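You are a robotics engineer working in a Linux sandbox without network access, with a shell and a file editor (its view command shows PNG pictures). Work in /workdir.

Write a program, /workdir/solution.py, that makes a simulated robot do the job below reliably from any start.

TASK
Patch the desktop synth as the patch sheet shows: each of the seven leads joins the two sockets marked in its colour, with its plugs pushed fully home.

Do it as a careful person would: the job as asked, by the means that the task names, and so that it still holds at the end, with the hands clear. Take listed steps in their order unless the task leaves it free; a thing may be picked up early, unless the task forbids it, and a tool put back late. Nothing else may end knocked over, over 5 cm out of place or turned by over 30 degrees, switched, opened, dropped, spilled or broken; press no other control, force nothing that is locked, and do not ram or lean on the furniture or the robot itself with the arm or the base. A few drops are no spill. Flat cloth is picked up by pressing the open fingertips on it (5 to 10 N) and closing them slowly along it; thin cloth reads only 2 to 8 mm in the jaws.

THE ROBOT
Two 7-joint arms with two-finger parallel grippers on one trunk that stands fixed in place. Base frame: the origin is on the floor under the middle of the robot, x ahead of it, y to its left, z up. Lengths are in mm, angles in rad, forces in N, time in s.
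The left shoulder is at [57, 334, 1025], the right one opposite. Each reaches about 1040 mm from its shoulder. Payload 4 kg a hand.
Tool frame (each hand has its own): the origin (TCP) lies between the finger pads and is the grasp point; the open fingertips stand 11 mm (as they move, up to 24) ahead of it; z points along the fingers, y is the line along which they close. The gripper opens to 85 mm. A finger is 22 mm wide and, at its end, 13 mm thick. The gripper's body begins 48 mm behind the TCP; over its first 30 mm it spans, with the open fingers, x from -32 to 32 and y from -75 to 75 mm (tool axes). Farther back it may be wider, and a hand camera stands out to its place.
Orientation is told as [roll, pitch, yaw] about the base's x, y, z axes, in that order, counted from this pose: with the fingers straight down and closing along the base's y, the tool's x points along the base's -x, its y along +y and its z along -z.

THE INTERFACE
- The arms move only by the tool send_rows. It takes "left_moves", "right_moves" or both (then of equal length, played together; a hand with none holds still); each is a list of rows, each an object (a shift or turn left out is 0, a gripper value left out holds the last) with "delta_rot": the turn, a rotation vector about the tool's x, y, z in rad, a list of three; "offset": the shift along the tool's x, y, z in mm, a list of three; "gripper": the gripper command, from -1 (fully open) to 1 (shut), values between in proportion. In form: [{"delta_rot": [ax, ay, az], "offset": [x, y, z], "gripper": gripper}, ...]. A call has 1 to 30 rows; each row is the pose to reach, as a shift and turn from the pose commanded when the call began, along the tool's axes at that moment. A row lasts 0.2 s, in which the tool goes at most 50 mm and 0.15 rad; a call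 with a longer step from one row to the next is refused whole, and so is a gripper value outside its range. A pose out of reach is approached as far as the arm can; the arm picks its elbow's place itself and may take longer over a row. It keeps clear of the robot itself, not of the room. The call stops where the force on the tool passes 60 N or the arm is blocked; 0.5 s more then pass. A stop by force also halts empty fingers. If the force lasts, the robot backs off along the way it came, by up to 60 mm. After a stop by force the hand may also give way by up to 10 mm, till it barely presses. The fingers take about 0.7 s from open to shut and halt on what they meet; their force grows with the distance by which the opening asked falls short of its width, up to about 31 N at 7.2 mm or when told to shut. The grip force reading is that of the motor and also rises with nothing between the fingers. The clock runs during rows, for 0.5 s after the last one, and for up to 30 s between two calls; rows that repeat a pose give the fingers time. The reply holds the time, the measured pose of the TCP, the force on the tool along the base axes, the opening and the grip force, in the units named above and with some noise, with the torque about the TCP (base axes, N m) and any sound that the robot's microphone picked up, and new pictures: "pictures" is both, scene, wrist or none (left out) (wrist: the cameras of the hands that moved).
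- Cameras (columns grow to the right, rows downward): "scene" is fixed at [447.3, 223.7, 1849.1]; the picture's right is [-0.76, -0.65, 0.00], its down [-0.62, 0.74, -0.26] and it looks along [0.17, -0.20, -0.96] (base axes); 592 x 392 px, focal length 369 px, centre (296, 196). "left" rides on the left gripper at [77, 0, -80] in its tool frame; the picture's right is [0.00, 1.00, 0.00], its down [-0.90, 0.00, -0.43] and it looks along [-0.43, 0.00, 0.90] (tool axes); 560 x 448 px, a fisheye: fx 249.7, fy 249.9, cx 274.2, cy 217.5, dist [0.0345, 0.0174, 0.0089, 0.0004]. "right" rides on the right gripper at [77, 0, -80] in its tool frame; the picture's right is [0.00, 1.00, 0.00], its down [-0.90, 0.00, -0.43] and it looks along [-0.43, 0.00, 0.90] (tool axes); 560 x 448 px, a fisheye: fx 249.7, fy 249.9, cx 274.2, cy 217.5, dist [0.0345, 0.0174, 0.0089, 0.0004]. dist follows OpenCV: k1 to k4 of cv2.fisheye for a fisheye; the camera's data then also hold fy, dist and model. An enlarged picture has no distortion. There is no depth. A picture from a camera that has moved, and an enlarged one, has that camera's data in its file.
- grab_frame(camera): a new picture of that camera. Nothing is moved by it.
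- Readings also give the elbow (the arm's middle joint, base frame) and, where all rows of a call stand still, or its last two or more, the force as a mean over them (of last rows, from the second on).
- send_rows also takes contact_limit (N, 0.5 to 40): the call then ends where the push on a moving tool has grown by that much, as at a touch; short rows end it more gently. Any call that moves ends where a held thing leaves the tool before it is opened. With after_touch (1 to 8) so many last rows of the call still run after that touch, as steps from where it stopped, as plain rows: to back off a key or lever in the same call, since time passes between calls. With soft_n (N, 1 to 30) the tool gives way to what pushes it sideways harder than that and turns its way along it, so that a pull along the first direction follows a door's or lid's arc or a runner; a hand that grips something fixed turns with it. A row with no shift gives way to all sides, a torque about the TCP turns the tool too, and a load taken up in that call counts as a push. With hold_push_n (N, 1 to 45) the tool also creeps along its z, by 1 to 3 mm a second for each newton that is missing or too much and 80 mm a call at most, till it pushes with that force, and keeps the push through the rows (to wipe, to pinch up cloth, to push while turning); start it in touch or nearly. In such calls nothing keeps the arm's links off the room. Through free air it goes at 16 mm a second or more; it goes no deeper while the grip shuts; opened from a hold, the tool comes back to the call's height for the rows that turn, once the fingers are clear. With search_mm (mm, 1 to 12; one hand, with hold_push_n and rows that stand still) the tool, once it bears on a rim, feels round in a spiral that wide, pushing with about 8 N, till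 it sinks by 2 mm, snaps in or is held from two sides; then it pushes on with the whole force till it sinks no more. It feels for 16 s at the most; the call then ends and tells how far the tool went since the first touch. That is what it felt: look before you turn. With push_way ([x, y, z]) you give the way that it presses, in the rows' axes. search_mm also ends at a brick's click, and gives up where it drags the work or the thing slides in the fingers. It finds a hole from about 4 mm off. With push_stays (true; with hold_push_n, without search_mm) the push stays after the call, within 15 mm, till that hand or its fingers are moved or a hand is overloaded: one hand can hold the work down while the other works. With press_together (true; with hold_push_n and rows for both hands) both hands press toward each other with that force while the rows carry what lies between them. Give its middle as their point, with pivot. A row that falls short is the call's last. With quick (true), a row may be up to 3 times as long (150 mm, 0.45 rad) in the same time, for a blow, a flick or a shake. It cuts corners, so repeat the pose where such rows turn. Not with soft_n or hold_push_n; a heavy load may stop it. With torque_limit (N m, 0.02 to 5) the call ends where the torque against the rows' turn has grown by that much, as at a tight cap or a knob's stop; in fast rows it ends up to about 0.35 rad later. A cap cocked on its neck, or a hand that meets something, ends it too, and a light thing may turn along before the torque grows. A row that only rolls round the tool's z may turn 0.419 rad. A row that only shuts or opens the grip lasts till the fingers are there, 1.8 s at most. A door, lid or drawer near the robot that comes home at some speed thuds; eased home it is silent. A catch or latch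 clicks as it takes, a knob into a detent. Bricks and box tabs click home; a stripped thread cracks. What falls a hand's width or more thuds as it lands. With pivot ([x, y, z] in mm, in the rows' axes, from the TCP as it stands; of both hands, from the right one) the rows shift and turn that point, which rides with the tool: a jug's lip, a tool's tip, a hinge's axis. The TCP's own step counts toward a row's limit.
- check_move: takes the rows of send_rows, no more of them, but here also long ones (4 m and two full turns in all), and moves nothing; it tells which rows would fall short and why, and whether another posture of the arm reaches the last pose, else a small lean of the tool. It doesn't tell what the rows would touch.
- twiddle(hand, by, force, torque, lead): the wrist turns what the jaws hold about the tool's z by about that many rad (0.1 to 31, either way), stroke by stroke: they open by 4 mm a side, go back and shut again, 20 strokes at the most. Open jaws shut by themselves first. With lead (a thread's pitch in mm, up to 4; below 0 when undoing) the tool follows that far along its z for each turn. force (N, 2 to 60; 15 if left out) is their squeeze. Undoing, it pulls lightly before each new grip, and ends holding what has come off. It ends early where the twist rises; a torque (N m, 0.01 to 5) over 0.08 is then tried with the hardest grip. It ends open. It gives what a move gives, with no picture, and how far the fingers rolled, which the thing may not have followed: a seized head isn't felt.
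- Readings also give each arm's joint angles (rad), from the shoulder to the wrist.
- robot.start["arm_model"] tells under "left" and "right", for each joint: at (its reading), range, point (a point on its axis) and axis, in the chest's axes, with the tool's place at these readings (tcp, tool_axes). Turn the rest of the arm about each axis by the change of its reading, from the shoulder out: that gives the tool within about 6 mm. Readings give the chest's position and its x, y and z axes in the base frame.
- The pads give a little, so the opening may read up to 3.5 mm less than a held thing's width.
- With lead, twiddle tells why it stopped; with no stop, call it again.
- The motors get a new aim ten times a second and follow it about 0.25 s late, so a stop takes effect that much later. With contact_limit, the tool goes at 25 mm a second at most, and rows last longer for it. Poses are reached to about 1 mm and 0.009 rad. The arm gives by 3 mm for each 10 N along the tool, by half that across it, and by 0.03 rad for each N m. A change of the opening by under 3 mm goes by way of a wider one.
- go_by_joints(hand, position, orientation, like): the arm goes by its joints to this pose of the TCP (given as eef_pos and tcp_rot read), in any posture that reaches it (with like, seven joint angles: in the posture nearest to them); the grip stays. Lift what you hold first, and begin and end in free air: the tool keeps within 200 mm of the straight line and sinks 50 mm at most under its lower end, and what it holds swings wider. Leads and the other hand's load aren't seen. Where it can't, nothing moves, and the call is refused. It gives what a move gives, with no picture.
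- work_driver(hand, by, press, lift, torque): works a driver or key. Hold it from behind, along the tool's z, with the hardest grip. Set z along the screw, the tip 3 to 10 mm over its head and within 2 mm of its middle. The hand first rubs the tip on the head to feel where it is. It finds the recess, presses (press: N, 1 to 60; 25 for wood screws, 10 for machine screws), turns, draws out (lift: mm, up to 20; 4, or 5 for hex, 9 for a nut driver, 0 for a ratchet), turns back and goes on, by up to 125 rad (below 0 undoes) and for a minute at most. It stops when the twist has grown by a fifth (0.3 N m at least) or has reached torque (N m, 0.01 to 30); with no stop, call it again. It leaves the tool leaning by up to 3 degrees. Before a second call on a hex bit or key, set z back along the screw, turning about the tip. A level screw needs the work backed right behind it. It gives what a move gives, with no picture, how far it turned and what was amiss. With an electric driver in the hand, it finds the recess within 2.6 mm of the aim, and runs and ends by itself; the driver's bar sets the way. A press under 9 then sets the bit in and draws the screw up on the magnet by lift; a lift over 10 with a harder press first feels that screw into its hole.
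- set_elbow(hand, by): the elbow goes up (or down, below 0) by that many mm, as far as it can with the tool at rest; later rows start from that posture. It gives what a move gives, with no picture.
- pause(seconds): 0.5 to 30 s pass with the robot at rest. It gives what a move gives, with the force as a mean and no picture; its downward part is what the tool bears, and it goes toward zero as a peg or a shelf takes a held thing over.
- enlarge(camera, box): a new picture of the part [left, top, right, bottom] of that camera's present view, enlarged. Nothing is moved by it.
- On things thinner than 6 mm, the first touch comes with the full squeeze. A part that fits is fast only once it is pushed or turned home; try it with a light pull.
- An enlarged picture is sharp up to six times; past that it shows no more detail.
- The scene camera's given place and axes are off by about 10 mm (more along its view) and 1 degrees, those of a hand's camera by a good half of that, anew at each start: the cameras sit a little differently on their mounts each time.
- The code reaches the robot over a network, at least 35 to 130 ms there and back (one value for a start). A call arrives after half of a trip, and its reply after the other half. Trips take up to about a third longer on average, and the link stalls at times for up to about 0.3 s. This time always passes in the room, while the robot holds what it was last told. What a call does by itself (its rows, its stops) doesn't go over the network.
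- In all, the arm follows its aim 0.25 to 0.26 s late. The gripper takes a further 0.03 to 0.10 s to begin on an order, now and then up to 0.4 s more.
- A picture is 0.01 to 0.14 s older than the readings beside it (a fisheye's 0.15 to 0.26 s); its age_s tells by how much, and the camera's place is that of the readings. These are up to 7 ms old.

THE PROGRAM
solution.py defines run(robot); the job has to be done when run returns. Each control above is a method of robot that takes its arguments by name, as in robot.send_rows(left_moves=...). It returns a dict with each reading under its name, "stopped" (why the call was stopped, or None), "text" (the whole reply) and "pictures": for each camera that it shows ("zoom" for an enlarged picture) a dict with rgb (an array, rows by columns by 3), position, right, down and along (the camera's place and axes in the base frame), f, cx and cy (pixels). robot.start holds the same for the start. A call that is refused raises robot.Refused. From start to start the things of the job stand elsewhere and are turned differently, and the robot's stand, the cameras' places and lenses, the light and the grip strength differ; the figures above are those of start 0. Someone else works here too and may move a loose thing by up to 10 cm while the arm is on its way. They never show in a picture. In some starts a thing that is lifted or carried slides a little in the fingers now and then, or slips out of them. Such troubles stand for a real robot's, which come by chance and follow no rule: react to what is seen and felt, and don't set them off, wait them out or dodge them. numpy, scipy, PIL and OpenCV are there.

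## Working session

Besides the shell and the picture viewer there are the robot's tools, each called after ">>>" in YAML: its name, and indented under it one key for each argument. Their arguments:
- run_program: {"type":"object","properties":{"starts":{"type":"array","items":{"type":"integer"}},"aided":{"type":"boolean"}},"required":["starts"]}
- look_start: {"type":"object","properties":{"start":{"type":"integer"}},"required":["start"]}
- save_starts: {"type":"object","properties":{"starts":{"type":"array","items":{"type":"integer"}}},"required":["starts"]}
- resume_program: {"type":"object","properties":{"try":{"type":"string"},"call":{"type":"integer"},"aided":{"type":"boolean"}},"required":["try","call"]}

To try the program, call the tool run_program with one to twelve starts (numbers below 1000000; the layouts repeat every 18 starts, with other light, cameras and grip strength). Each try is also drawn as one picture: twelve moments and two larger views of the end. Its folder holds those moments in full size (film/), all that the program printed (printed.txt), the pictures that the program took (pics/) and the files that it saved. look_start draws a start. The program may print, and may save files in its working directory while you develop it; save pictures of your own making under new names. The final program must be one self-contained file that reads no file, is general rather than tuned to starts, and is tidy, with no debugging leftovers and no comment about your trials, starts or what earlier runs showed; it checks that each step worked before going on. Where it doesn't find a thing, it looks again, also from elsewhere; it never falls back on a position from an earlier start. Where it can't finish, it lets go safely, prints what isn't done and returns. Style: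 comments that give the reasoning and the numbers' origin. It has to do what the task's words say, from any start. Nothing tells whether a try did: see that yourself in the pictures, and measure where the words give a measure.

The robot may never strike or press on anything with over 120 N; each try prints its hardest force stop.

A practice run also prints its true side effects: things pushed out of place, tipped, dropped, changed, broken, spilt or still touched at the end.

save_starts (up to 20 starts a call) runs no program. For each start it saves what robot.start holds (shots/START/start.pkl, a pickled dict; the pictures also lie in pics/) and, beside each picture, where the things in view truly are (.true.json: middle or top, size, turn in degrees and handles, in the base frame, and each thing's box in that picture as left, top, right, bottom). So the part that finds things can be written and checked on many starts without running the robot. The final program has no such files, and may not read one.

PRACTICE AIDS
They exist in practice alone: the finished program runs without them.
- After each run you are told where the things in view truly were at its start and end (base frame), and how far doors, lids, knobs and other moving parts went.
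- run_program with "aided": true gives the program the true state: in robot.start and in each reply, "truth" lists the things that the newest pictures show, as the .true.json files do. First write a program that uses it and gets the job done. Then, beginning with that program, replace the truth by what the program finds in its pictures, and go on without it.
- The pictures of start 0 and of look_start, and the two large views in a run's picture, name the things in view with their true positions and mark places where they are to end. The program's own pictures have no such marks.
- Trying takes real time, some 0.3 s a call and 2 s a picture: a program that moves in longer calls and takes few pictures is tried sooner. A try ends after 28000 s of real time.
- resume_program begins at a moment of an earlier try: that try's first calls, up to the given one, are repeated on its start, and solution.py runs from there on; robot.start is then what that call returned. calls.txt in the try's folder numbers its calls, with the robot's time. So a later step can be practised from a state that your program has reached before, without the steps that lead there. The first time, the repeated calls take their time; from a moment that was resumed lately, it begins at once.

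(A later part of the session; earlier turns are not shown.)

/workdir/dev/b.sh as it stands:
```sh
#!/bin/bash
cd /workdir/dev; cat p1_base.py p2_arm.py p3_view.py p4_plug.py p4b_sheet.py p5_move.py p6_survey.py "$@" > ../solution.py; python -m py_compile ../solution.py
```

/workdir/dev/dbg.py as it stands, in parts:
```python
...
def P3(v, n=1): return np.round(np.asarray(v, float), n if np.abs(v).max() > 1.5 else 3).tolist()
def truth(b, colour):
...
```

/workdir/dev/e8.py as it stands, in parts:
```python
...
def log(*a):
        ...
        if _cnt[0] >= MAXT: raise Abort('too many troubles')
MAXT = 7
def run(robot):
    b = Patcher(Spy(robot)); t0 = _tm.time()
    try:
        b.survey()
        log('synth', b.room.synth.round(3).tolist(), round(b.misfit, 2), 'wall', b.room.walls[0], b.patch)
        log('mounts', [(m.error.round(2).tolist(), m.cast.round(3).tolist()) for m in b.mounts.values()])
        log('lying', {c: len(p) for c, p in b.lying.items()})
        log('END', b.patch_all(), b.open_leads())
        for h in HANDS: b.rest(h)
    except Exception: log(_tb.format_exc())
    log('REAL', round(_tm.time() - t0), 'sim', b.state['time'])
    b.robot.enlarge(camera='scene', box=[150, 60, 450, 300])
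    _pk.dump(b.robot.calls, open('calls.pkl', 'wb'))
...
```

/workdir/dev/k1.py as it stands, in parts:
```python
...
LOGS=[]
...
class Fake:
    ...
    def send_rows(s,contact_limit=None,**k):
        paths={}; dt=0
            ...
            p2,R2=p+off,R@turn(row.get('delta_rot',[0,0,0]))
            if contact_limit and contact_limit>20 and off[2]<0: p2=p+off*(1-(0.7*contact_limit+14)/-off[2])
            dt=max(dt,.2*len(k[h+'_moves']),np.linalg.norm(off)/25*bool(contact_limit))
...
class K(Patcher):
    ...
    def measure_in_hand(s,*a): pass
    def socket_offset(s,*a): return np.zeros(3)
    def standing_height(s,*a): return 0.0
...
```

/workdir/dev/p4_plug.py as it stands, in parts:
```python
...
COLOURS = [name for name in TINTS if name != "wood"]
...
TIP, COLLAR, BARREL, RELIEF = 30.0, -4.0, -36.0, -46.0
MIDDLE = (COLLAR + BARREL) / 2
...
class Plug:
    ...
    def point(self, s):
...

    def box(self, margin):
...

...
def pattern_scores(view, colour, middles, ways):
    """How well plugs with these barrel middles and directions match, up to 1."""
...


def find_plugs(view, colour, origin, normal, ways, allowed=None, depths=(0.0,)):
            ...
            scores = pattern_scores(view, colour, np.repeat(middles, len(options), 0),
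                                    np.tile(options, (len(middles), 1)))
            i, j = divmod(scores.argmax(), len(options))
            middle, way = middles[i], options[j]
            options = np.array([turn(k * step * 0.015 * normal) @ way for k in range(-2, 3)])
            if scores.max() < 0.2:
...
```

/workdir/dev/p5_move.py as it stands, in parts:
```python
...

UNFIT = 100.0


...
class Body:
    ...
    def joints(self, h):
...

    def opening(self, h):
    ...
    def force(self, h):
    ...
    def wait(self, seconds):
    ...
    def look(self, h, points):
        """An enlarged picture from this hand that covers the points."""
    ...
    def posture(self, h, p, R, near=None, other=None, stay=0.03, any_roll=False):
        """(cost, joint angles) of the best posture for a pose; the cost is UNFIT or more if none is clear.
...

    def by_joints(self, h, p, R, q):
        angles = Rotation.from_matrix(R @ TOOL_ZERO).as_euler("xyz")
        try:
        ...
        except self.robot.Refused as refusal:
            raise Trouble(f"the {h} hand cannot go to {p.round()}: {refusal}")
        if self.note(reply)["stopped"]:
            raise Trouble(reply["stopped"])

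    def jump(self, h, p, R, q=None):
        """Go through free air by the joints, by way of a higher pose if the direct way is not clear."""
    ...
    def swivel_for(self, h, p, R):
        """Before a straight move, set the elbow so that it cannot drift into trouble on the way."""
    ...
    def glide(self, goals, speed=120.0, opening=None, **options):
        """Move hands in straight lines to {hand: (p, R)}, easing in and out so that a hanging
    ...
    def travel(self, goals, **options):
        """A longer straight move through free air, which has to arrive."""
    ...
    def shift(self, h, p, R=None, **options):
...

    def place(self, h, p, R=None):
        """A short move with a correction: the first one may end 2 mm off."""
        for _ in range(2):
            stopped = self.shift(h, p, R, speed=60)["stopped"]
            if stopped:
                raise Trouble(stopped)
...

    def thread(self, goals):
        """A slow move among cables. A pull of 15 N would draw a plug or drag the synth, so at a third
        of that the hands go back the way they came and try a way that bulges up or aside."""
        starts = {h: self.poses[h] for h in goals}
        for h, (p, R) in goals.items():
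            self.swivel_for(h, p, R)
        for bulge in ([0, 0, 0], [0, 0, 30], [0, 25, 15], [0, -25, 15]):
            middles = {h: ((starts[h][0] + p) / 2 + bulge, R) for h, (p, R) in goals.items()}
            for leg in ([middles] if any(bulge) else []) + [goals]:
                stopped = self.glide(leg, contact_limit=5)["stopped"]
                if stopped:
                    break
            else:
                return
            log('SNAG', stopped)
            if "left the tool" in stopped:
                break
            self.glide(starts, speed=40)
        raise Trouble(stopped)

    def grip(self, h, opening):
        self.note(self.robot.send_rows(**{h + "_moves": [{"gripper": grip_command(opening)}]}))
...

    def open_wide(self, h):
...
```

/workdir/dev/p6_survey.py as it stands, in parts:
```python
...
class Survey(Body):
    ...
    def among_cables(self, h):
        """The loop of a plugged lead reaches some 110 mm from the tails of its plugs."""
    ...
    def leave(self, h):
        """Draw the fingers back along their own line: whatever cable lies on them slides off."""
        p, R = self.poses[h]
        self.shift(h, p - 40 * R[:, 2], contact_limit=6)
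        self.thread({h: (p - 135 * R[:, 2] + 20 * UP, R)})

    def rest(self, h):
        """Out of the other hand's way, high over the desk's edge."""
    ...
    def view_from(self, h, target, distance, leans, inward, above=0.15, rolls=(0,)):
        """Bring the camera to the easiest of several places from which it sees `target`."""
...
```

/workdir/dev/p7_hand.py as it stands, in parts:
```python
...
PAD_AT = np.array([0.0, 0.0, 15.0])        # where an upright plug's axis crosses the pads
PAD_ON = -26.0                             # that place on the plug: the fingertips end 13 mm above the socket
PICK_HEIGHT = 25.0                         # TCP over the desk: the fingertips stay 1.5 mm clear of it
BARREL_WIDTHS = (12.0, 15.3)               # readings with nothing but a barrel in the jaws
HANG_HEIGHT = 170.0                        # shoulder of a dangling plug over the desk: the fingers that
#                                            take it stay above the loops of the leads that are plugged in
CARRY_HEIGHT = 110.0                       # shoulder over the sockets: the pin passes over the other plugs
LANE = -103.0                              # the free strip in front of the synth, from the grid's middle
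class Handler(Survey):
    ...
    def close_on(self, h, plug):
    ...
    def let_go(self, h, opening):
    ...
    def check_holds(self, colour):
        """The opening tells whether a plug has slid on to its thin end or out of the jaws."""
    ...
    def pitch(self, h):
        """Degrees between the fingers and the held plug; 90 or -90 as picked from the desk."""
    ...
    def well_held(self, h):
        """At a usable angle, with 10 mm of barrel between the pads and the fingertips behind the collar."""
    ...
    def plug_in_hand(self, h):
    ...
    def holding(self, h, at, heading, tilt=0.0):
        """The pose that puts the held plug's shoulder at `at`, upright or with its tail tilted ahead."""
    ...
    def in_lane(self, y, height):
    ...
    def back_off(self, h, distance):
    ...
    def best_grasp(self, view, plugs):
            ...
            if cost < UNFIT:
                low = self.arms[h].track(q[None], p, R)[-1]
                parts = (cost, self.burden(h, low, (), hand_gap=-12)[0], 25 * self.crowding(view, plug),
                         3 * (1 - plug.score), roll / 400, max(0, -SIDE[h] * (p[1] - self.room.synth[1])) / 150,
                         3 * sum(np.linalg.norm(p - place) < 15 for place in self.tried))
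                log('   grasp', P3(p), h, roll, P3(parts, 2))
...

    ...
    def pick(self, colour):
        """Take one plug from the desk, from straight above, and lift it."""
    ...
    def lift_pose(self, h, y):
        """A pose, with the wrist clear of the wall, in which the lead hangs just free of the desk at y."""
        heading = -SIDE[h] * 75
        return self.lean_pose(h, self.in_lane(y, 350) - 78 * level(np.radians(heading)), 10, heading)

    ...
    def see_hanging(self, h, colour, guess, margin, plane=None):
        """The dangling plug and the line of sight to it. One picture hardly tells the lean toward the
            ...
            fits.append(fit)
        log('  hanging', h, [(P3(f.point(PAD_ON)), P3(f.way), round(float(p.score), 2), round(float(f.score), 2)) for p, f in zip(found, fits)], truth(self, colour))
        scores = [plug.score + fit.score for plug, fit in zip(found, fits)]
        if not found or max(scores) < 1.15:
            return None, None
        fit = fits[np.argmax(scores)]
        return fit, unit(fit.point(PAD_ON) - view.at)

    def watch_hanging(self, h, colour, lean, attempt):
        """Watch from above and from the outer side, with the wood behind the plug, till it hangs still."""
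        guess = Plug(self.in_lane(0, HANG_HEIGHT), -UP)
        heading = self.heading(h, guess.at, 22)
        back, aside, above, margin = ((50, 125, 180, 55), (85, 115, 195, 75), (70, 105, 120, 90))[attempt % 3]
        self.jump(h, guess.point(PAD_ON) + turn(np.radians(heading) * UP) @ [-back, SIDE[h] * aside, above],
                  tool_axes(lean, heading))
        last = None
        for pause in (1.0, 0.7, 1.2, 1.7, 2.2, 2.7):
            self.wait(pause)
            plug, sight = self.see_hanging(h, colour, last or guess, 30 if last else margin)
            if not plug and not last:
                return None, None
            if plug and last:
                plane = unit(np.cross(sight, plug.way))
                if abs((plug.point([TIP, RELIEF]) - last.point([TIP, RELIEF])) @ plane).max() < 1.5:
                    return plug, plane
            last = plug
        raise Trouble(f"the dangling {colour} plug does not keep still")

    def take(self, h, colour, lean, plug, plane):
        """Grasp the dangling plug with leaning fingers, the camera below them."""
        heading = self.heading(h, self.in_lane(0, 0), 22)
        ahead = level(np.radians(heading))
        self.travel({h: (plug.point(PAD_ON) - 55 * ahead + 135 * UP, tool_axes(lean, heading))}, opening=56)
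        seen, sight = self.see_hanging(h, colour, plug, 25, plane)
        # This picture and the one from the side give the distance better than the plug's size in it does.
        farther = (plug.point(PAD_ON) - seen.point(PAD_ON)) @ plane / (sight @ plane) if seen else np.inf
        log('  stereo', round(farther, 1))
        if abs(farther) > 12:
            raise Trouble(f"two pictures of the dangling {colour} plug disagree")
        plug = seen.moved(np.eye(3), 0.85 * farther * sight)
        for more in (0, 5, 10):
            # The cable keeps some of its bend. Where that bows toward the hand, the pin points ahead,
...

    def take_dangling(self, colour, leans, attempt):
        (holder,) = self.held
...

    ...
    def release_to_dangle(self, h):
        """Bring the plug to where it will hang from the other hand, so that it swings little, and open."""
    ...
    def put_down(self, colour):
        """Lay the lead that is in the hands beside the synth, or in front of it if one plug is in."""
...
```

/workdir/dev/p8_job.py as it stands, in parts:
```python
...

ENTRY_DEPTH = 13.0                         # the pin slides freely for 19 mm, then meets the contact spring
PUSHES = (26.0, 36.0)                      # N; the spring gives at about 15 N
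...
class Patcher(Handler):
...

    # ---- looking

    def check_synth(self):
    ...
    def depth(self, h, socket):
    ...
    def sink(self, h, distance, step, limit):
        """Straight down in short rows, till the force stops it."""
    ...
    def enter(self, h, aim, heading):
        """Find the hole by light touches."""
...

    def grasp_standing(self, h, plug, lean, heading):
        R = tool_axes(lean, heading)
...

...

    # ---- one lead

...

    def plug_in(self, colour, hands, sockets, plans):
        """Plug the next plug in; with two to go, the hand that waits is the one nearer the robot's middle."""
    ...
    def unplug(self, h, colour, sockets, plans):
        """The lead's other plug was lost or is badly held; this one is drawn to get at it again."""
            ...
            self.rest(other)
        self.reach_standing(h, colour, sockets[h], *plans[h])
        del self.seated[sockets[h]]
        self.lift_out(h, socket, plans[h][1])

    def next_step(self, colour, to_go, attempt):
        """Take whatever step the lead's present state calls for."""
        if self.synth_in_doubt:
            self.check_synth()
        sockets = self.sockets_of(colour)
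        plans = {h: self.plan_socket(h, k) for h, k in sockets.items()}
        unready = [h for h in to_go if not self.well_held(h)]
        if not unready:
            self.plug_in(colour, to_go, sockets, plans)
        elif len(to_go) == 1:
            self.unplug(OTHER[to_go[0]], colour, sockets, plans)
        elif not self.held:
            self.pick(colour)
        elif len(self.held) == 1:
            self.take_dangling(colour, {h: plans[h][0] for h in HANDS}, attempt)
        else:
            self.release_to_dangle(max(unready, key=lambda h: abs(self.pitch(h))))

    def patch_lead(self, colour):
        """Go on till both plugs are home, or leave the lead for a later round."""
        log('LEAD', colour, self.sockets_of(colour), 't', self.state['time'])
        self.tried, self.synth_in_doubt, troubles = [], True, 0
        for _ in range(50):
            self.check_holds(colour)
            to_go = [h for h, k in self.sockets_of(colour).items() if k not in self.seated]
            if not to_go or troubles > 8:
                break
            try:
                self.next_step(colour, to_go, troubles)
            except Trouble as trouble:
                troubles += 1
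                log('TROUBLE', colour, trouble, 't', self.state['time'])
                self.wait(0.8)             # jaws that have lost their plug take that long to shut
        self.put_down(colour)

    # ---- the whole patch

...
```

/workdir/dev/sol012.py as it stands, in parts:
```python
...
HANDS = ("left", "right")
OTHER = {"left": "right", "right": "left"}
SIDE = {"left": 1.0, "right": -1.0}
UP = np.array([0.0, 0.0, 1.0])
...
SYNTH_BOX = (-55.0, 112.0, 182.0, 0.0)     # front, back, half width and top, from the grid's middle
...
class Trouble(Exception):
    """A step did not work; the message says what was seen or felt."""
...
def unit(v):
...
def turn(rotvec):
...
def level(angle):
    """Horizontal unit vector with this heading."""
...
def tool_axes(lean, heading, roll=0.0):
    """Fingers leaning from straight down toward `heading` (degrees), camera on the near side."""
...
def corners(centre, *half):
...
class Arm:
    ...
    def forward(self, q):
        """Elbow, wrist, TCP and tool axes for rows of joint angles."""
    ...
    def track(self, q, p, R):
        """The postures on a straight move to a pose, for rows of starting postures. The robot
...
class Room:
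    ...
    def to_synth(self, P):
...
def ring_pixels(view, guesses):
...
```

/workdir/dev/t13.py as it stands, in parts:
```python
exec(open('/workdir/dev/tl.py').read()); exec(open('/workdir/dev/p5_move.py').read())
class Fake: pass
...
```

```bash
cd /workdir; mkdir -p dev/old012; cp dev/p*.py dev/old012/; python - <<'E'
import re
def sub(f,a,b,n=1):
    s=open(f).read(); assert s.count(a)>=1,(f,a); open(f,'w').write(s.replace(a,b) if n==0 else s.replace(a,b,n))
f='dev/p5_move.py'
sub(f,'''    def by_joints(self, h, p, R, q):
''','''    def by_joints(self, h, p, R, q, splits=2):
        """A wide swing that is refused in one go is made in parts."""
''')
sub(f,'''            raise Trouble(f"the {h} hand cannot go to {p.round()}: {refusal}")
''','''            if not splits:
                raise Trouble(f"the {h} hand cannot go to {p.round()}: {refusal}")
            halfway = (self.joints(h) + q) / 2
            _, _, (middle,), (axes,) = self.arms[h].forward(halfway)
            self.by_joints(h, middle, axes, halfway, splits - 1)
            return self.by_joints(h, p, R, q, splits - 1)
''')
s=open(f).read()
a=s.index('    def thread(self, goals):'); b=s.index('    def grip(self, h, opening):')
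s=s[:a]+'''    def thread(self, goals):
        """A slow move among cables. A pull of 15 N would draw a plug or drag the synth, so at a third of
        that the hands go back the way they came and try a detour; last, more slowly and more firmly."""
        starts = {h: self.poses[h] for h in goals}
        for h, (p, R) in goals.items():
            self.swivel_for(h, p, R)
        for (limit, speed), (share, bulge) in itertools.product(((5, 120), (9, 15)), DETOURS):
            vias = {h: (p0 + share * (goals[h][0] - p0) + bulge, R0) for h, (p0, R0) in starts.items()}
            for leg in ([vias] if any(bulge) else []) + [goals]:
                stopped = self.glide(leg, speed, contact_limit=limit)["stopped"]
                if stopped:
                    break
            else:
                return
            log('SNAG', stopped[:60])
            if "left the tool" in stopped:
                break
            self.glide(starts, speed=40)
        raise Trouble(stopped)

'''+s[b:]
s=s.replace('''UNFIT = 100.0
''','''UNFIT = 100.0                              # the cost of a posture that touches something
# Ways round a cable, as (share of the straight way, shift from there); the first is no detour.
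DETOURS = ((0, [0, 0, 0]), (0, [0, 0, 25]), (0.4, [0, 25, 15]), (0.4, [0, -25, 15]))
''')
s=s.replace('''    def place(self, h, p, R=None):
        """A short move with a correction: the first one may end 2 mm off."""
        for _ in range(2):
            stopped = self.shift(h, p, R, speed=60)["stopped"]
''','''    def place(self, h, p, R=None, **options):
        """A short move with a correction: the first one may end 2 mm off."""
        for _ in range(2):
            stopped = self.shift(h, p, R, speed=60, **options)["stopped"]
''')
open(f,'w').write(s)

f='dev/p6_survey.py'
sub(f,'''        """Draw the fingers back along their own line: whatever cable lies on them slides off."""
        p, R = self.poses[h]
        self.shift(h, p - 40 * R[:, 2], contact_limit=6)
''','''        """Draw the fingers back nearly along their own line: whatever cable lies on them slides off."""
        p, R = self.poses[h]
        self.shift(h, p - 35 * R[:, 2] + 8 * UP, contact_limit=7)
''')

f='dev/p4_plug.py'
sub(f,'''                                    np.tile(options, (len(middles), 1)))
            i, j = divmod(scores.argmax(), len(options))
''','''                                    np.tile(options, (len(middles), 1)))
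            off_plane = np.repeat(abs((middles - origin) @ normal), len(options))
            i, j = divmod((scores - 0.001 * off_plane).argmax(), len(options))     # ties go to the plane
''')

f='dev/p7_hand.py'
sub(f,'''PAD_ON = -26.0                             # that place on the plug: the fingertips end 13 mm above the socket
''','''PAD_ON = -28.0                             # that place on the plug: the fingertips end 15 mm above the socket
''')
sub(f,'''                low = self.arms[h].track(q[None], p, R)[-1]
''','''                low = self.arms[h].track(q[None], p, R)[-1]
                twist = 1 + plug.way @ level(np.radians(HANG_HEADING[h]))      # the turn that is still to come
''')
sub(f,'''3 * (1 - plug.score), roll / 400, max(0, -SIDE[h] * (p[1] - self.room.synth[1])) / 150,
''','''3 * (1 - plug.score), roll / 400, 0.3 * twist ** 2,
                         max(0, -SIDE[h] * (p[1] - self.room.synth[1])) / 150,
''')
sub(f,'''CARRY_HEIGHT = 110.0 ''','''HANG_HEADING = {"left": -75.0, "right": 75.0}     # a hand that dangles a lead points its tail across the desk
CARRY_HEIGHT = 110.0 ''')
sub(f,'heading = -SIDE[h] * 75\n','heading = HANG_HEADING[h]\n',0)
s=open(f).read()
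a=s.index("        log('  hanging', h,"); b=s.index('    def take_dangling(')
s=s[:a]+'''        log('  hanging', h, [(P3(f.point(PAD_ON)), P3(f.way), round(float(p.score), 2), round(float(f.score), 2)) for p, f in zip(found, fits)], truth(self, colour))
        fits = [fit for plug, fit in zip(found, fits) if plug.score + fit.score > 1.15]
        if not fits:
            return None, None
        matches = pattern_scores(view, colour, np.array([fit.point(MIDDLE) for fit in fits]),
                                 np.array([fit.way for fit in fits]))
        fit = fits[np.argmax([fit.score for fit in fits] + 0.5 * matches)]
        return fit, unit(fit.point(PAD_ON) - view.at)

    def watch_hanging(self, h, colour, lean, attempt):
        """Watch from above and from the outer side, with the wood behind the plug, till it hangs still."""
        guess = Plug(self.in_lane(0, HANG_HEIGHT), -UP)
        heading = self.heading(h, guess.at, 22)
        back, aside, above, margin = ((55, 125, 175, 55), (85, 115, 190, 75), (70, 105, 120, 90))[attempt % 3]
        self.jump(h, guess.point(PAD_ON) + turn(np.radians(heading) * UP) @ [-back, SIDE[h] * aside, above],
                  tool_axes(lean, heading))
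        last = None
        for pause in (1.0, 0.7, 1.2, 1.7, 2.2, 2.7):
            self.wait(pause)
            plug, sight = self.see_hanging(h, colour, last or guess, 30 if last else margin)
            if not plug and not last:
                return None, None
            if plug and last:
                plane = unit(np.cross(sight, plug.way))
                if abs((plug.point([TIP, RELIEF]) - last.point([TIP, RELIEF])) @ plane).max() < 1.5:
                    return plug, plane
            last = plug
        raise Trouble(f"the dangling {colour} plug does not keep still")

    def see_settled(self, h, colour, plug, plane, tolerance):
        """The dangling plug, once it is where it was expected or has come to rest elsewhere."""
        last = plug
        for pause in (0, 1.3, 1.7, 2.1):
            if pause:
                self.wait(pause)
            seen, sight = self.see_hanging(h, colour, last, 25, plane)
            if seen:
                if (np.linalg.norm(seen.point(PAD_ON) - plug.point(PAD_ON)) < tolerance
                        or np.linalg.norm(seen.point(PAD_ON) - last.point(PAD_ON)) < 2.0):
                    return seen, sight
                last = seen
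            elif pause and last is plug:
                return None, None
        raise Trouble(f"the dangling {colour} plug does not keep still")

    def take(self, h, colour, lean, plug, plane):
        """Grasp the dangling plug with leaning fingers, the camera below them. They come in along
        their own line, so that they do not brush the cable."""
        heading = self.heading(h, self.in_lane(0, 0), 22)
        ahead = level(np.radians(heading))
        self.travel({h: (plug.point(PAD_ON) - 90 * ahead + 95 * UP, tool_axes(lean, heading))}, opening=56)
        seen, sight = self.see_settled(h, colour, plug, plane, 7)
        # This picture and the one from the side give the distance better than the plug's size in it does.
        farther = (plug.point(PAD_ON) - seen.point(PAD_ON)) @ plane / (sight @ plane) if seen else np.inf
        log('  stereo', round(farther, 1))
        if abs(farther) > 12:
            raise Trouble(f"two pictures of the dangling {colour} plug disagree")
        plug, more = seen.moved(np.eye(3), farther * sight), 0
        # The cable keeps some of its bend. Where that bows toward the hand, the pin points ahead,
        # and the hand has to lean farther or its body would push the cable away.
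        bow = np.degrees(np.arcsin(np.clip(plug.way @ ahead, -0.2, 0.2)))
        for _ in range(3):
            R = tool_axes(min(lean + more + max(0.4 * bow, 0), 48) + bow, heading)
            self.travel({h: (plug.point(PAD_ON) - R @ PAD_AT, R)}, speed=70)
            # From between the fingers the plug looks about 2 mm farther off than it is.
            expected = plug.moved(np.eye(3), 2 * ahead)
            seen, _ = self.see_settled(h, colour, expected, plane, 3.5)
            moved = seen.point(PAD_ON) - expected.point(PAD_ON) if seen else np.zeros(3)
            log('  moved', P3(moved @ turn(np.radians(heading) * UP)), 'bow', round(bow))
            if abs(moved[2]) > 4.5:        # it has slid in the other hand
                plug = plug.moved(np.eye(3), moved[2] * UP)
            elif abs(moved @ ahead) < 7:
                return self.close_on(h, plug.moved(np.eye(3), moved * (np.linalg.norm(moved) > 3.5)))
            else:
                more += 5
                self.back_off(h, 30)
        raise Trouble(f"the dangling {colour} plug moves away from the {h} hand")

'''+s[b:]
open(f,'w').write(s)

f='dev/p8_job.py'
s=open(f).read()
a=s.index('ENTRY_DEPTH ='); b=s.index('    # ---- looking')
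s=s[:a]+'''ENTRY_DEPTH = 13.0                         # the pin slides in that far before the contact spring holds it up
HOME = 2.5                                 # mm over the socket up to which a picture counts a plug as home
PLAY = 24.0                                # an opening that frees a barrel but fits between its neighbours
# Places (ahead, aside) at which the pin is tried. The funnel takes a pin that is 3 mm off. What is least
# sure is the pin's distance from the camera, and the closing pads tend to nudge the plug ahead.
TOUCHES = ((-1, 0), (-4, 0), (2.5, 0), (-7, 0), (5.5, 0), (-1, 3), (-1, -3), (-10, 0), (8.5, 0))
# Pushes as (mm by which the grasp is raised, mm that the rows go past home, N that end them). The spring
# gives at about 15 N, the arm yields 0.9 mm for each newton, and a weak grip slides from 20 N on.
PUSHES = ((0, 14, 22), (7, 14, 24), (8, 26, 36))
# Balls (x, y, z, radius; tool frame) on the closed hand that come nearest to the panel:
# knuckles, finger joints, outer links and camera.
UNDERSIDE = np.array([[12, 14, -25, 8], [12, -14, -25, 8], [6, 33, -26, 10], [6, -33, -26, 10],
                      [6, 44, -45, 10], [6, -44, -45, 10], [77, 0, -88, 24]], float)
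TAIL_HEIGHT = 8 - RELIEF                   # a plugged plug, with its cable bent over its tail


class Patcher(Handler):
    """Plugs the leads in, one plug after the other, and puts right what went wrong on the way."""

    def __init__(self, robot):
        super().__init__(robot)
        self.proud = set()                 # sockets whose plug is in, but not known to be home
        self.synth_in_doubt = False        # whether to look for the synth before the next step
        self.synth_checked = False         # whether that was done since a pin last touched it

    # ---- planning

    def sockets_of(self, colour):
        """Each hand serves the socket on its side."""
        return dict(zip(HANDS, sorted(self.patch[colour], key=lambda k: -self.sockets()[k][1])))

    def in_the_way(self, k, others, lean, heading):
        """By how many mm the plugs in the other sockets would hold a hand up at socket k."""
        sockets = self.sockets()
        balls = sockets[k] - PAD_ON * UP + (UNDERSIDE[:, :3] - PAD_AT) @ tool_axes(lean, heading).T
        tails, radii = sockets[list(others)] + TAIL_HEIGHT * UP, UNDERSIDE[:, 3]
        apart = np.maximum(np.linalg.norm((balls - tails[:, None])[..., :2], axis=-1) - radii, 0)
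        return np.sum(np.maximum(tails[:, 2:] - balls[:, 2] + radii, 0) * np.exp(-(apart / 8) ** 2))

    def plan_socket(self, h, k):
        """(lean, heading) for a socket. Steep fingers clear the plugs in front best, but with less than
        38 degrees the gripper's body touches the plug's cable; far sockets need more lean."""
        socket, options = self.sockets()[k], []
        leans = [self.pitch(h)] if self.well_held(h) else []
        for lean, inward in itertools.product(leans + [38, 41, 44, 47, 50], (5, 10, 15, 22, 30, 40)):
            heading = self.heading(h, socket, inward)
            R = tool_axes(lean, heading)
            p = socket - PAD_ON * UP - R @ PAD_AT
            cost = max(self.posture(h, p + [8, -SIDE[h] * 5, z], R, other=(), stay=0)[0] for z in (0, CARRY_HEIGHT))
            cost += 0.03 * self.in_the_way(k, set(self.seated) - {k}, lean, heading)
            options.append((cost + (-10 if lean in leans else 0.04 * (lean - 38))
                            + 0.01 * abs(-SIDE[h] * heading - 38), lean, heading))
        if min(options)[0] >= UNFIT - 10:
            raise Trouble(f"the {h} hand cannot reach the socket at {socket.round()}")
        return min(options)[1:]

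    def lead_order(self):
        """The sheet leaves the order free. Leads are taken before other loops droop over them,
        and as few plugs as may be stand in the hands' way."""
        places, costs = self.sockets(), {}
        plans = {k: self.plan_socket(h, k) for colour in COLOURS for h, k in self.sockets_of(colour).items()}
        for early, late in itertools.permutations(COLOURS, 2):
            lying = [plug.at for plug in self.lying.get(late, [])]
            gap = min([np.linalg.norm(at - places[j]) for at in lying for j in self.patch[early]], default=np.inf)
            costs[early, late] = (5.0 * any(abs(self.room.to_synth(at)[1]) < SYNTH_BOX[2] for at in lying)
                                  + 3 * np.clip((220 - gap) / 80, 0, 1)
                                  + sum(0.1 * self.in_the_way(k, self.patch[early], *plans[k]) for k in self.patch[late]))
        return min(itertools.permutations(COLOURS),
                   key=lambda order: sum(costs[pair] for pair in itertools.combinations(order, 2)))

'''+s[b:]
a=s.index('    def grasp_standing('); b=s.index('    # ---- one lead')
s=s[:a]+'''    def grasp_standing(self, h, plug, lean, heading, higher=0):
        R = tool_axes(lean, heading)
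        self.place(h, plug.point(PAD_ON - higher) - R @ PAD_AT, R, contact_limit=12)
        self.close_on(h, plug)

    def press_home(self, h, colour, k, socket, lean, heading):
        """Push till the plug snaps in, and let go. A plug that is held askew jams, and the fingers may come
        to rest on its neighbours; then they take it anew, higher up, as it stands in the socket."""
        snapped, height = False, 0
        for attempt, (higher, beyond, limit) in enumerate(PUSHES):
            if attempt:
                self.grasp_standing(h, Plug(socket + height * UP, -UP), min(lean, 44), heading, higher)
            reply = self.sink(h, TIP - self.depth(h, socket) + beyond, 3.0, limit)
            snapped |= "snap" in reply.get("heard", "")
            felt = max(TIP - self.depth(h, socket), 0)
            log('  pushed', h, colour, P3(self.plug_in_hand(h).at - socket), P3(self.force(h)), 'snap', snapped, 'pitch', round(self.pitch(h)), 'heading', round(heading))
            if felt > TIP - ENTRY_DEPTH + 2 and not attempt:
                return
            self.seated[k] = colour
            self.proud.add(k)
            self.let_go(h, PLAY)
            seen = felt if snapped and felt < HOME else self.standing_height(
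                self.look(h, Plug(socket, -UP).box(14)), colour, socket, felt)
            if snapped and seen is None or seen is not None and seen < HOME and (snapped or attempt):
                self.proud.discard(k)
                return
            height = max(felt if seen is None else seen, 0)

    def lift_out(self, h, k, heading):
        """Straight up: the spring lets go at 15 N, and the synth's weight holds it down."""
        socket = self.sockets()[k]
        if self.depth(h, socket) > -3:
            self.sink(h, -self.depth(h, socket) - 25, 3.0, 40)
        if self.depth(h, socket) > -3:
            self.let_go(h, PLAY)
            raise Trouble("the plug does not come out of its socket")
        self.seated.pop(k, None)
        self.proud.discard(k)
        self.thread({h: self.holding(h, socket + CARRY_HEIGHT * UP, heading)})

    def insert(self, h, colour, k, lean, heading):
        socket = self.sockets()[k]
        view = self.look(h, np.vstack([self.plug_in_hand(h).box(12), corners(socket, 40, 70, 0)]))
        offset = self.socket_offset(view, socket)
        if (offset is None or np.linalg.norm(offset) > 3) and not self.synth_checked:
            self.synth_in_doubt = True
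            raise Trouble("the sockets are not seen where they were")
        aim = socket if offset is None else socket + offset
        self.measure_in_hand(h, colour, view)
        if not self.well_held(h):
            raise Trouble(f"the {colour} plug has slid in the {h} jaws")
        self.synth_checked = False
        if self.enter(h, aim, heading):
            self.press_home(h, colour, k, aim, lean, heading)
        if k not in self.seated:
            self.synth_in_doubt, self.held[h].score = True, 0.0
            self.lift_out(h, k, heading)
            raise Trouble(f"the {colour} plug did not go into its socket")
        self.leave(h)

    def reach_standing(self, h, colour, k, lean, heading, higher=0):
        """Grasp a plug that stands in a socket."""
        socket, R = self.sockets()[k], tool_axes(lean, heading)
        p = socket + (higher - PAD_ON) * UP - R @ PAD_AT
        if self.among_cables(h):
            self.leave(h)
        self.grip(h, PLAY + 4)
        self.jump(h, p - 150 * R[:, 2] + 20 * UP, R)
        self.thread({h: (p - 45 * R[:, 2], R)})
        height = self.standing_height(self.look(h, Plug(socket, -UP).box(16)), colour, socket) or 0.0
        try:
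            self.grasp_standing(h, Plug(socket + height * UP, -UP), lean, heading, higher)
        except Trouble:
            if self.opening(h) < 1.0:      # the socket is empty
                del self.seated[k]
                self.proud.discard(k)
            self.grip(h, PLAY)
            raise

    def press_again(self, h, colour, k, lean, heading):
        """If that does not bring the plug home, something is under it: it is drawn, to be set in anew."""
        self.rest(OTHER[h])
        self.reach_standing(h, colour, k, lean, heading, PUSHES[1][0])
        self.press_home(h, colour, k, self.sockets()[k], lean, heading)
        if k in self.proud:
            if h not in self.held:
                self.reach_standing(h, colour, k, lean, heading)
            self.lift_out(h, k, heading)
        else:
            self.leave(h)

'''+s[b:]
a=s.index('        self.reach_standing(h, colour, sockets[h], *plans[h])\n        del self.seated')
s=s[:a]+'''        self.reach_standing(h, colour, sockets[h], *plans[h])
        self.lift_out(h, sockets[h], plans[h][1])

    def next_step(self, colour, attempt):
        """Take whatever step the lead's present state calls for."""
        for h in HANDS:
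            if h not in self.held and self.among_cables(h):
                self.leave(h)
        if self.synth_in_doubt:
            self.check_synth()
        sockets = self.sockets_of(colour)
        plans = {h: self.plan_socket(h, k) for h, k in sockets.items()}
        to_go = [h for h in HANDS if sockets[h] not in self.seated]
        unready = [h for h in to_go if not self.well_held(h)]
        if not to_go:
            h = HANDS[int(sockets["left"] not in self.proud)]
            self.press_again(h, colour, sockets[h], *plans[h])
        elif not unready:
            self.plug_in(colour, to_go, sockets, plans)
        elif len(to_go) == 1:
            self.unplug(OTHER[to_go[0]], colour, sockets, plans)
        elif not self.held:
            self.pick(colour)
        elif len(self.held) == 1:
            self.take_dangling(colour, {h: plans[h][0] for h in HANDS}, attempt)
        else:
            self.release_to_dangle(max(unready, key=lambda h: abs(self.pitch(h))))

    def is_patched(self, colour):
        return all(k in self.seated and k not in self.proud for k in self.patch[colour])

    def patch_lead(self, colour):
        """Go on till both plugs are home, or leave the lead for a later round."""
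        log('LEAD', colour, self.sockets_of(colour), 't', self.state['time'])
        self.tried, self.synth_in_doubt, troubles = [], True, 0
        for _ in range(40):
            self.check_holds(colour)
            if self.is_patched(colour) or troubles > 8:
                break
            try:
                self.next_step(colour, troubles)
            except Trouble as trouble:
                troubles += 1
                log('TROUBLE', colour, str(trouble)[:110], 't', self.state['time'])
                self.wait(0.8)             # jaws that have lost their plug take that long to shut
        self.put_down(colour)

    # ---- the whole patch

    def inspect(self):
        """Look at the plugs from up to four sides, and note those that stand proud or are gone."""
        doubts, proud, gone = set(self.seated), set(), set()
        self.check_synth()
        for h, aside, inward in (("left", 70, (0, 15)), ("right", -70, (0, 15)),
                                 ("left", -50, (35, 25)), ("right", 50, (35, 25))):
            if not doubts:
                break
            self.rest(OTHER[h])
            self.open_wide(h)
            if self.view_from(h, self.room.synth[:3] + [0, aside, 20], 290, (20, 28), inward):
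                view = self.look(h, corners(self.room.synth[:3] + 25 * UP, 40, 165, 25))
                for k in sorted(doubts):
                    height = self.standing_height(view, self.seated[k], self.sockets()[k])
                    if height is not None:
                        (doubts.discard if height < HOME else proud.add)(k)
                    elif ring_pixels(view, self.sockets()[[k]]):
                        gone.add(k)
        log('INSPECT doubts', doubts, 'proud', proud, 'gone', gone)
        for k in doubts & gone - proud:
            del self.seated[k]
        self.proud = doubts & (proud | self.proud) & set(self.seated)

    def open_leads(self):
        return [colour for colour in COLOURS if not self.is_patched(colour)]

    def patch_all(self):
        order = self.lead_order()
        log('ORDER', order)
        for _ in range(3):
            for colour in order:
                if not self.is_patched(colour):
                    self.patch_lead(colour)
            self.inspect()
            if not self.open_leads():
                break

'''
open(f,'w').write(s)
E
sed -i "s/log('END', b.patch_all(), b.open_leads())/b.patch_all(); log('END', b.proud, b.open_leads())/; s/MAXT = 7/MAXT = 9/" dev/e8.py; dev/b.sh p7_hand.py p8_job.py dbg.py e8.py; sed -n 30,80p dev/k1.py
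```

```text
            if 'gripper' in row: s.w[h]=max(14.,(1-row['gripper'])*42.5)
            paths[h]=s.arms[h].track(s.q[h][None],p2,R2)[:,0]; s.pose[h]=(p2,R2)
        s.t+=dt+.8
        for i in np.linspace(0,1,8):
            q=dict(s.q); q.update({h:P[int(i*(len(P)-1))] for h,P in paths.items()})
            for h in paths:
                balls=s.arms[h].balls(q[h])[0]; room=(s.b.room.distance(balls)-RADII); o=s.arms[OTHER[h]].balls(q[OTHER[h]])[0]
                apart=(np.linalg.norm(balls[:,None]-o,axis=-1)-RADII[:,None]-RADII).min()
                fr=[f.name for f in __import__('traceback').extract_stack()[:-1] if f.name not in('glide','travel','shift','thread','swing_to','place')][-1]
                s.worst.append((fr,h,round(room[4:].min()),round(apart),round(float(s.arms[h].slack(q[h]).min()),2),round(float(q[h][3]),2)))
        for h,P in paths.items():
            err=np.linalg.norm(s.arms[h].forward(P[-1])[2][0]-s.pose[h][0])
            if err>8: LOGS.append(f'SHORT {fr} {h} {err:.0f} {s.pose[h][0].round()}')
            s.q[h]=P[-1]
        return s.reply(heard='snap')
class K(Patcher):
    def look(s,h,points): return None
    def frame(s,h): return None
    def find_wall(s,v): s.room.walls[0]=s.room.synth[1]-525
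    def plugs_on_desk(s,view,colour): return s.true[colour]
    def crowding(s,v,p): return 0
    def follow_synth(s,h): pass
    def measure_in_hand(s,*a): pass
    def socket_offset(s,*a): return np.zeros(3)
    def standing_height(s,*a): return 0.0
    def see_hanging(s,h,colour,guess,margin,plane=None):
        if margin>40: s.dangle=Plug(s.in_lane(0,HANG_HEIGHT)+s.rng.normal(0,[12,12,4]),np.r_[s.rng.normal(0,.07,2),-1])
        p,R=s.poses[h]; return s.dangle,unit(s.dangle.point(PAD_ON)-(p+R@CAMERA_AT))
def play(n):
    del LOGS[:]
    r=Fake(n); b=r.b=K(r); b.rng=np.random.default_rng(n); seen={}
    for f in glob.glob(f'/workdir/shots/{n}/pics/*.true.json'):
        d=json.load(open(f))
        for t in (d if isinstance(d,list) else d.get('things',[])):
            if 'plug' in t['name']: seen.setdefault(t['name'].split()[0],set()).add(tuple(t['centre']))
    ym=lambda c:np.mean([k[1] for k in seen[c]]); y0=min((ym('yellow')-113,ym('yellow')+113),key=lambda y:abs(y-(ym('red')+ym('green'))/2+50)); sg=np.sign(ym('yellow')-y0); x0=np.mean([c[0] for c in seen['yellow']])+128
    seen.setdefault('purple',{(600,y0+222,747),(598,y0+266,747)}); seen.setdefault('orange',{(690,y0-400,747),(680,y0-440,747)})
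    seen.setdefault('blue',{(690,y0+440,747),(680,y0+480,747)})
    b.true={c:[Plug(p,[0,sg,0] if c=='yellow' else level(np.pi+b.rng.uniform(-.4,.4))) for p in ps] for c,ps in seen.items()}
    try:
        z=795; b.rest('left'); assert b.view_from('right',[705,-60,z],400,(15,25),(15,25),above=.3)
        b.room.synth=np.array([np.clip(x0,690,724),y0,795,0.]); b.rest('right'); b.find_wall(0)
        b.patch={'red':[0,9],'yellow':[1,11],'white':[2,12],'green':[3,10],'blue':[5,14],'orange':[6,15],'purple':[7,13]}; b.lying=dict(b.true)
        b.patch_all()
    except Trouble as t: LOGS.append('FATAL '+str(t))
    W=r.worst
    print(n,b.room.synth[:2].round() if b.room.synth is not None else None,'t',round(r.t),b.open_leads(),[l[:90] for l in LOGS if l.startswith(('TROUBLE','FATAL','SHORT','ORDER'))][:5])
    if W: print('    ',*[min(W,key=lambda w:w[i]) for i in (2,3,4,5)])
for n in map(int,sys.argv[1:]): play(n)
```

```bash
cd /workdir; python - <<'E'
def sub(f,a,b):
    s=open(f).read(); assert s.count(a)==1,(f,a,s.count(a)); open(f,'w').write(s.replace(a,b))
f='dev/p8_job.py'
s=open(f).read()
a=s.index("        socket, options = self.sockets()[k], []\n"); b=s.index("    def lead_order(self):")
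s=s[:a]+'''        socket, options = self.sockets()[k], []
        leans = [self.pitch(h)] if self.well_held(h) else (38, 41, 44, 47, 50)
        for lean, inward in itertools.product(leans, (5, 10, 15, 22, 30, 40)):
            heading = self.heading(h, socket, inward)
            R = tool_axes(lean, heading)
            p = socket - PAD_ON * UP - R @ PAD_AT
            cost = max(self.posture(h, p + [8, -SIDE[h] * 5, z], R, other=(), stay=0)[0] for z in (0, CARRY_HEIGHT))
            cost += 0.03 * self.in_the_way(k, set(self.seated) - {k}, lean, heading)
            options.append((cost + 0.04 * lean + 0.01 * abs(-SIDE[h] * heading - 38), lean, heading))
        if min(options)[0] < UNFIT:
            return min(options)[1:]
        if not self.well_held(h):
            raise Trouble(f"the {h} hand cannot reach the socket at {socket.round()}")
        self.held[h].score = 0.0           # not with the plug held at this angle
        return self.plan_socket(h, k)

'''+s[b:]
a=s.index("    def grasp_standing("); b=s.index("    def insert(")
s=s[:a]+'''    def note_socket(self, k, colour=None, home=False):
        """What stands in a socket now."""
        self.proud.discard(k)
        self.seated.pop(k, None)
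        if colour:
            self.seated[k] = colour
            if not home:
                self.proud.add(k)

    def grasp_standing(self, h, k, shoulder, R, higher=0):
        plug = Plug(shoulder, -UP)
        self.place(h, plug.point(PAD_ON - higher) - R @ PAD_AT, R, contact_limit=12)
        try:
            self.close_on(h, plug)
        except Trouble:
            if self.opening(h) < 1.0:
                self.note_socket(k)
            self.grip(h, PLAY)
            raise

    def press_home(self, h, colour, k, socket, lean, heading):
        """Push till the plug snaps in, and let go. A plug that is held askew jams, and the fingers may come
        to rest on its neighbours; then they take it anew, higher up, as it stands in the socket."""
        snapped, height = False, 0
        for attempt, (higher, beyond, limit) in enumerate(PUSHES):
            if attempt:
                self.grasp_standing(h, k, socket + height * UP, tool_axes(lean, heading), higher)
            reply = self.sink(h, TIP - self.depth(h, socket) + beyond, 3.0, limit)
            snapped |= "snap" in reply.get("heard", "")
            felt = max(TIP - self.depth(h, socket), 0)
            log('  pushed', h, colour, P3(self.plug_in_hand(h).at - socket), P3(self.force(h)), 'snap', snapped, 'pitch', round(self.pitch(h)), 'heading', round(heading))
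            if felt > TIP - ENTRY_DEPTH + 2 and k not in self.seated:      # the pin is not in after all
                return
            self.let_go(h, PLAY)
            seen = felt if snapped and felt < HOME else self.standing_height(
                self.look(h, Plug(socket, -UP).box(14)), colour, socket, felt)
            home = snapped if seen is None else seen < HOME and (snapped or k in self.seated)
            self.note_socket(k, colour, home)
            if home:
                return
            height = max(felt if seen is None else seen, 0)

    def lift_out(self, h, colour, k, heading):
        """Straight up: the spring lets go at 15 N, and the synth's weight holds it down."""
        socket = self.sockets()[k]
        if self.depth(h, socket) > -3:
            self.sink(h, -self.depth(h, socket) - 30, 3.0, 40)
        if self.depth(h, socket) > -3:
            self.note_socket(k, colour)
            self.let_go(h, PLAY)
            raise Trouble(f"the {colour} plug does not come out of its socket")
        self.note_socket(k)
        self.thread({h: self.holding(h, socket + CARRY_HEIGHT * UP, heading)})

'''+s[b:]
a=s.index("        try:\n            self.grasp_standing(h, Plug(socket + height"); b=s.index("    def press_again(")
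s=s[:a]+'''        self.grasp_standing(h, k, socket + height * UP, R, higher)

'''+s[b:]
s=s.replace('''        if k in self.proud:
            if h not in self.held:
                self.reach_standing(h, colour, k, lean, heading)
            self.lift_out(h, k, heading)
        else:
            self.leave(h)
''','''        if k in self.proud:
            self.reach_standing(h, colour, k, lean, heading)
            self.lift_out(h, colour, k, heading)
''')
s=s.replace("self.lift_out(h, k, heading)","self.lift_out(h, colour, k, heading)").replace("self.lift_out(h, sockets[h], plans","self.lift_out(h, colour, sockets[h], plans")
s=s.replace('''        for k in doubts & gone - proud:
            del self.seated[k]
        self.proud = doubts & (proud | self.proud) & set(self.seated)
''','''        self.proud = doubts & (proud | self.proud)
        for k in doubts & gone - proud:
            self.note_socket(k)
''')
open(f,'w').write(s)
sub('dev/k1.py',"(1-(0.7*contact_limit+14)/-off[2])","(1-14/-off[2])")
sub('dev/k1.py',"    if W: print(","    print('    ',' '.join(l.split()[2][0]+l.split()[1][0]+':'+l.split()[-3]+'/'+l.split()[-1] for l in LOGS if l.startswith('  pushed')))\n    if W: print(")
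E
dev/b.sh p7_hand.py p8_job.py dbg.py e8.py; (python dev/k1.py 0 1 2 3 4 5 6 8 > /tmp/k_a.txt 2>&1 &  python dev/k1.py 10 11 12 13 14 15 16 > /tmp/k_b.txt 2>&1; wait); cat /tmp/k_a.txt /tmp/k_b.txt | cut -c1-260
```

```text
0 [ 700. -156.] t 789 [] ["ORDER ('yellow', 'green', 'white', 'purple', 'red', 'orange', 'blue')"]
     yl:38/-40 yr:38/40 gl:39/-40 gr:38/47 wl:39/-73 wr:39/36 pl:40/-47 pr:40/43 rl:39/-38 rr:39/39 ol:38/-47 or:39/44 bl:39/-50 br:38/37
     ('pick', 'right', 5, 517, 0.61, 0.65) ('release_to_dangle', 'left', 209, 48, 0.93, 1.6) ('pick', 'left', 114, 372, 0.24, 0.68) ('grip', 'right', 41, 517, 0.4, 0.46)
1 [ 715. -122.] t 771 [] ["ORDER ('yellow', 'white', 'green', 'purple', 'red', 'orange', 'blue')"]
     yl:38/-38 yr:39/42 wl:38/-35 wr:39/39 gl:39/-37 gr:38/49 pl:39/-44 pr:38/36 rl:38/-40 rr:38/36 ol:38/-44 or:39/37 bl:38/-47 br:38/40
     ('sink', 'left', 37, 99, 0.65, 0.95) ('release_to_dangle', 'left', 223, 49, 0.81, 1.2) ('release_to_dangle', 'left', 249, 119, 0.31, 0.71) ('grip', 'right', 45, 515, 0.43, 0.56)
2 [697. -22.] t 755 [] ["ORDER ('yellow', 'green', 'white', 'blue', 'purple', 'red', 'orange')"]
     yr:39/38 yl:39/-36 gr:39/49 gl:38/-41 wl:38/-39 wr:41/41 bl:41/-37 br:39/41 pl:39/-39 pr:42/37 rr:38/39 rl:39/-40 ol:38/-40 or:38/38
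     ('pick', 'right', 31, 310, 0.5, 1.36) ('release_to_dangle', 'left', 222, 52, 1.03, 1.49) ('release_to_dangle', 'left', 248, 120, 0.35, 0.8) ('grip', 'left', 69, 425, 0.44, 0.57)
3 [698. -26.] t 758 [] ["ORDER ('yellow', 'green', 'white', 'blue', 'purple', 'red', 'orange')", 'SHORT leave right 61 [ 648. -187.  869.]']
     yr:38/38 yl:38/-37 gr:38/48 gl:38/-41 wl:42/-40 wr:39/40 bl:39/-38 br:40/41 pl:38/-39 pr:38/36 rr:38/39 rl:39/-41 ol:38/-40 or:41/37
     ('sink', 'left', 32, 96, 0.94, 1.59) ('release_to_dangle', 'left', 201, 45, 0.89, 1.25) ('pick', 'right', 61, 437, 0.31, 0.79) ('grip', 'right', 37, 453, 0.52, 0.74)
4 [698. -84.] t 780 [] ["ORDER ('yellow', 'white', 'green', 'purple', 'orange', 'red', 'blue')"]
     yl:38/-41 yr:38/39 wl:38/-39 wr:38/42 gl:38/-40 gr:40/52 pl:38/-43 pr:38/39 ol:40/-43 or:40/40 rr:38/40 rl:40/-38 bl:38/-46 br:38/36
     ('pick', 'left', 16, 450, 0.52, 0.56) ('release_to_dangle', 'left', 222, 43, 1.04, 1.49) ('release_to_dangle', 'right', 248, 119, 0.34, 0.79) ('grip', 'left', 49, 396, 0.41, 0.48)
5 [708.  -6.] t 766 [] ["ORDER ('yellow', 'white', 'green', 'blue', 'purple', 'red', 'orange')"]
     yr:38/39 yl:38/-42 wr:38/36 wl:41/-38 gr:40/50 gl:39/-39 bl:40/-41 br:38/42 pl:38/-38 pr:39/38 rr:38/39 rl:38/-39 ol:38/-38 or:38/39
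     ('pick', 'left', 30, 302, 0.49, 1.35) ('release_to_dangle', 'left', 228, 47, 0.98, 1.36) ('release_to_dangle', 'right', 194, 119, 0.33, 0.75) ('release_to_dangle', 'left', 249, 119, 0.33, 0.74)
6 [695. -16.] t 754 [] ["ORDER ('yellow', 'green', 'white', 'blue', 'purple', 'red', 'orange')"]
     yr:38/39 yl:38/-36 gr:40/49 gl:40/-40 wr:39/41 wl:38/-39 bl:40/-37 br:38/42 pl:38/-39 pr:38/37 rr:38/39 rl:39/-40 ol:39/-39 or:39/38
     ('pick', 'right', 15, 268, 0.44, 1.35) ('release_to_dangle', 'left', 222, 43, 1.04, 1.49) ('pick', 'right', 91, 329, 0.26, 1.03) ('pick', 'left', 185, 504, 0.42, 0.53)
8 [706. -41.] t 752 [] ["ORDER ('yellow', 'white', 'green', 'orange', 'blue', 'purple', 'red')"]
     yr:39/37 yl:38/-37 wl:38/-35 wr:38/39 gl:38/-37 gr:38/47 ol:38/-40 or:38/36 bl:39/-38 br:39/39 pl:40/-40 pr:38/43 rr:41/37 rl:40/-41
     ('grip', 'right', 33, 462, 0.51, 0.71) ('release_to_dangle', 'left', 223, 45, 0.97, 1.47) ('pick', 'right', 59, 434, 0.23, 0.77) ('grip', 'right', 33, 462, 0.51, 0.71)
10 [ 710. -102.] t 764 [] ["ORDER ('green', 'yellow', 'white', 'blue', 'purple', 'red', 'orange')"]
     gl:38/-41 gr:38/36 yl:40/-37 yr:38/37 wl:39/-39 wr:38/41 bl:38/-41 br:39/42 pl:38/-43 pr:38/38 rr:38/38 rl:39/-39 ol:38/-44 or:38/39
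     ('pick', 'right', 30, 235, 0.38, 1.39) ('release_to_dangle', 'left', 223, 50, 1.01, 1.45) ('pick', 'left', 94, 444, 0.23, 0.44) ('pick', 'left', 94, 444, 0.23, 0.44)
11 [705.   7.] t 759 [] ["ORDER ('yellow', 'white', 'green', 'purple', 'red', 'orange', 'blue')"]
     yr:40/40 yl:39/-41 wr:39/37 wl:38/-37 gr:39/50 gl:38/-38 pl:38/-37 pr:38/39 rr:38/40 rl:38/-38 ol:38/-38 or:40/40 bl:38/-45 br:38/36
     ('grip', 'right', 35, 426, 0.53, 0.78) ('release_to_dangle', 'left', 214, 49, 0.86, 1.27) ('pick', 'right', 61, 420, 0.28, 0.83) ('grip', 'left', 128, 462, 0.45, 0.61)
12 [705. -61.] t 768 [] ["ORDER ('yellow', 'green', 'white', 'orange', 'blue', 'purple', 'red')"]
     yl:39/-38 yr:41/40 gl:38/-38 gr:38/46 wl:38/-41 wr:38/37 ol:39/-41 or:38/42 bl:38/-39 br:41/38 pl:38/-41 pr:38/51 rr:39/36 rl:38/-42
     ('grip', 'right', 34, 461, 0.5, 0.69) ('release_to_dangle', 'left', 225, 43, 0.73, 1.17) ('plug_in', 'left', 102, 58, 0.31, 1.13) ('grip', 'right', 34, 461, 0.5, 0.69)
13 [724. -80.] t 769 [] ["ORDER ('green', 'yellow', 'white', 'purple', 'orange', 'blue', 'red')"]
     gl:38/-39 gr:40/37 yl:41/-40 yr:39/38 wl:38/-42 wr:38/42 pl:38/-42 pr:39/39 ol:38/-42 or:38/40 bl:38/-45 br:40/35 rr:39/39 rl:41/-37
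     ('pick', 'right', 27, 488, 0.61, 0.75) ('release_to_dangle', 'left', 223, 49, 1.12, 1.41) ('release_to_dangle', 'left', 249, 119, 0.29, 0.67) ('grip', 'right', 82, 488, 0.37, 0.41)
14 [ 700. -129.] t 771 [] ["ORDER ('yellow', 'green', 'white', 'purple', 'red', 'orange', 'blue')"]
     yl:39/-39 yr:38/42 gl:38/-38 gr:39/49 wl:39/-41 wr:39/39 pl:38/-45 pr:38/36 rl:38/-41 rr:39/36 ol:39/-45 or:39/36 bl:38/-48 br:39/40
     ('pick', 'right', 35, 267, 0.49, 1.51) ('release_to_dangle', 'left', 223, 38, 1.02, 1.48) ('pick', 'left', 185, 463, 0.24, 0.77) ('grip', 'right', 40, 517, 0.43, 0.53)
15 [705.  26.] t 760 [] ["ORDER ('yellow', 'white', 'green', 'orange', 'blue', 'purple', 'red')"]
     yr:39/37 yl:39/-39 wr:38/39 wl:38/-35 gr:38/45 gl:38/-37 ol:39/-36 or:38/42 bl:38/-39 br:40/38 pl:38/-36 pr:38/48 rr:38/42 rl:39/-36
     ('pick', 'left', 31, 276, 0.44, 1.38) ('release_to_dangle', 'left', 226, 46, 0.82, 1.23) ('bring_to_lane', 'right', 107, 280, 0.31, 1.11) ('grip', 'left', 78, 449, 0.44, 0.57)
16 [704. 144.] t 767 [] ["ORDER ('yellow', 'blue', 'purple', 'red', 'white', 'green', 'orange')"]
     yr:38/44 yl:38/-38 br:38/36 bl:41/-43 pr:38/37 pl:38/-37 rr:39/48 rl:40/-44 wr:38/41 wl:38/-33 gr:38/47 gl:41/-17 or:38/39 ol:38/-38
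     ('pick', 'right', 22, 294, 0.4, 1.29) ('plug_in', 'left', 131, 44, 0.77, 1.77) ('release_to_dangle', 'right', 77, 119, 0.11, 0.77) ('pick', 'left', 44, 452, 0.56, 0.59)
```

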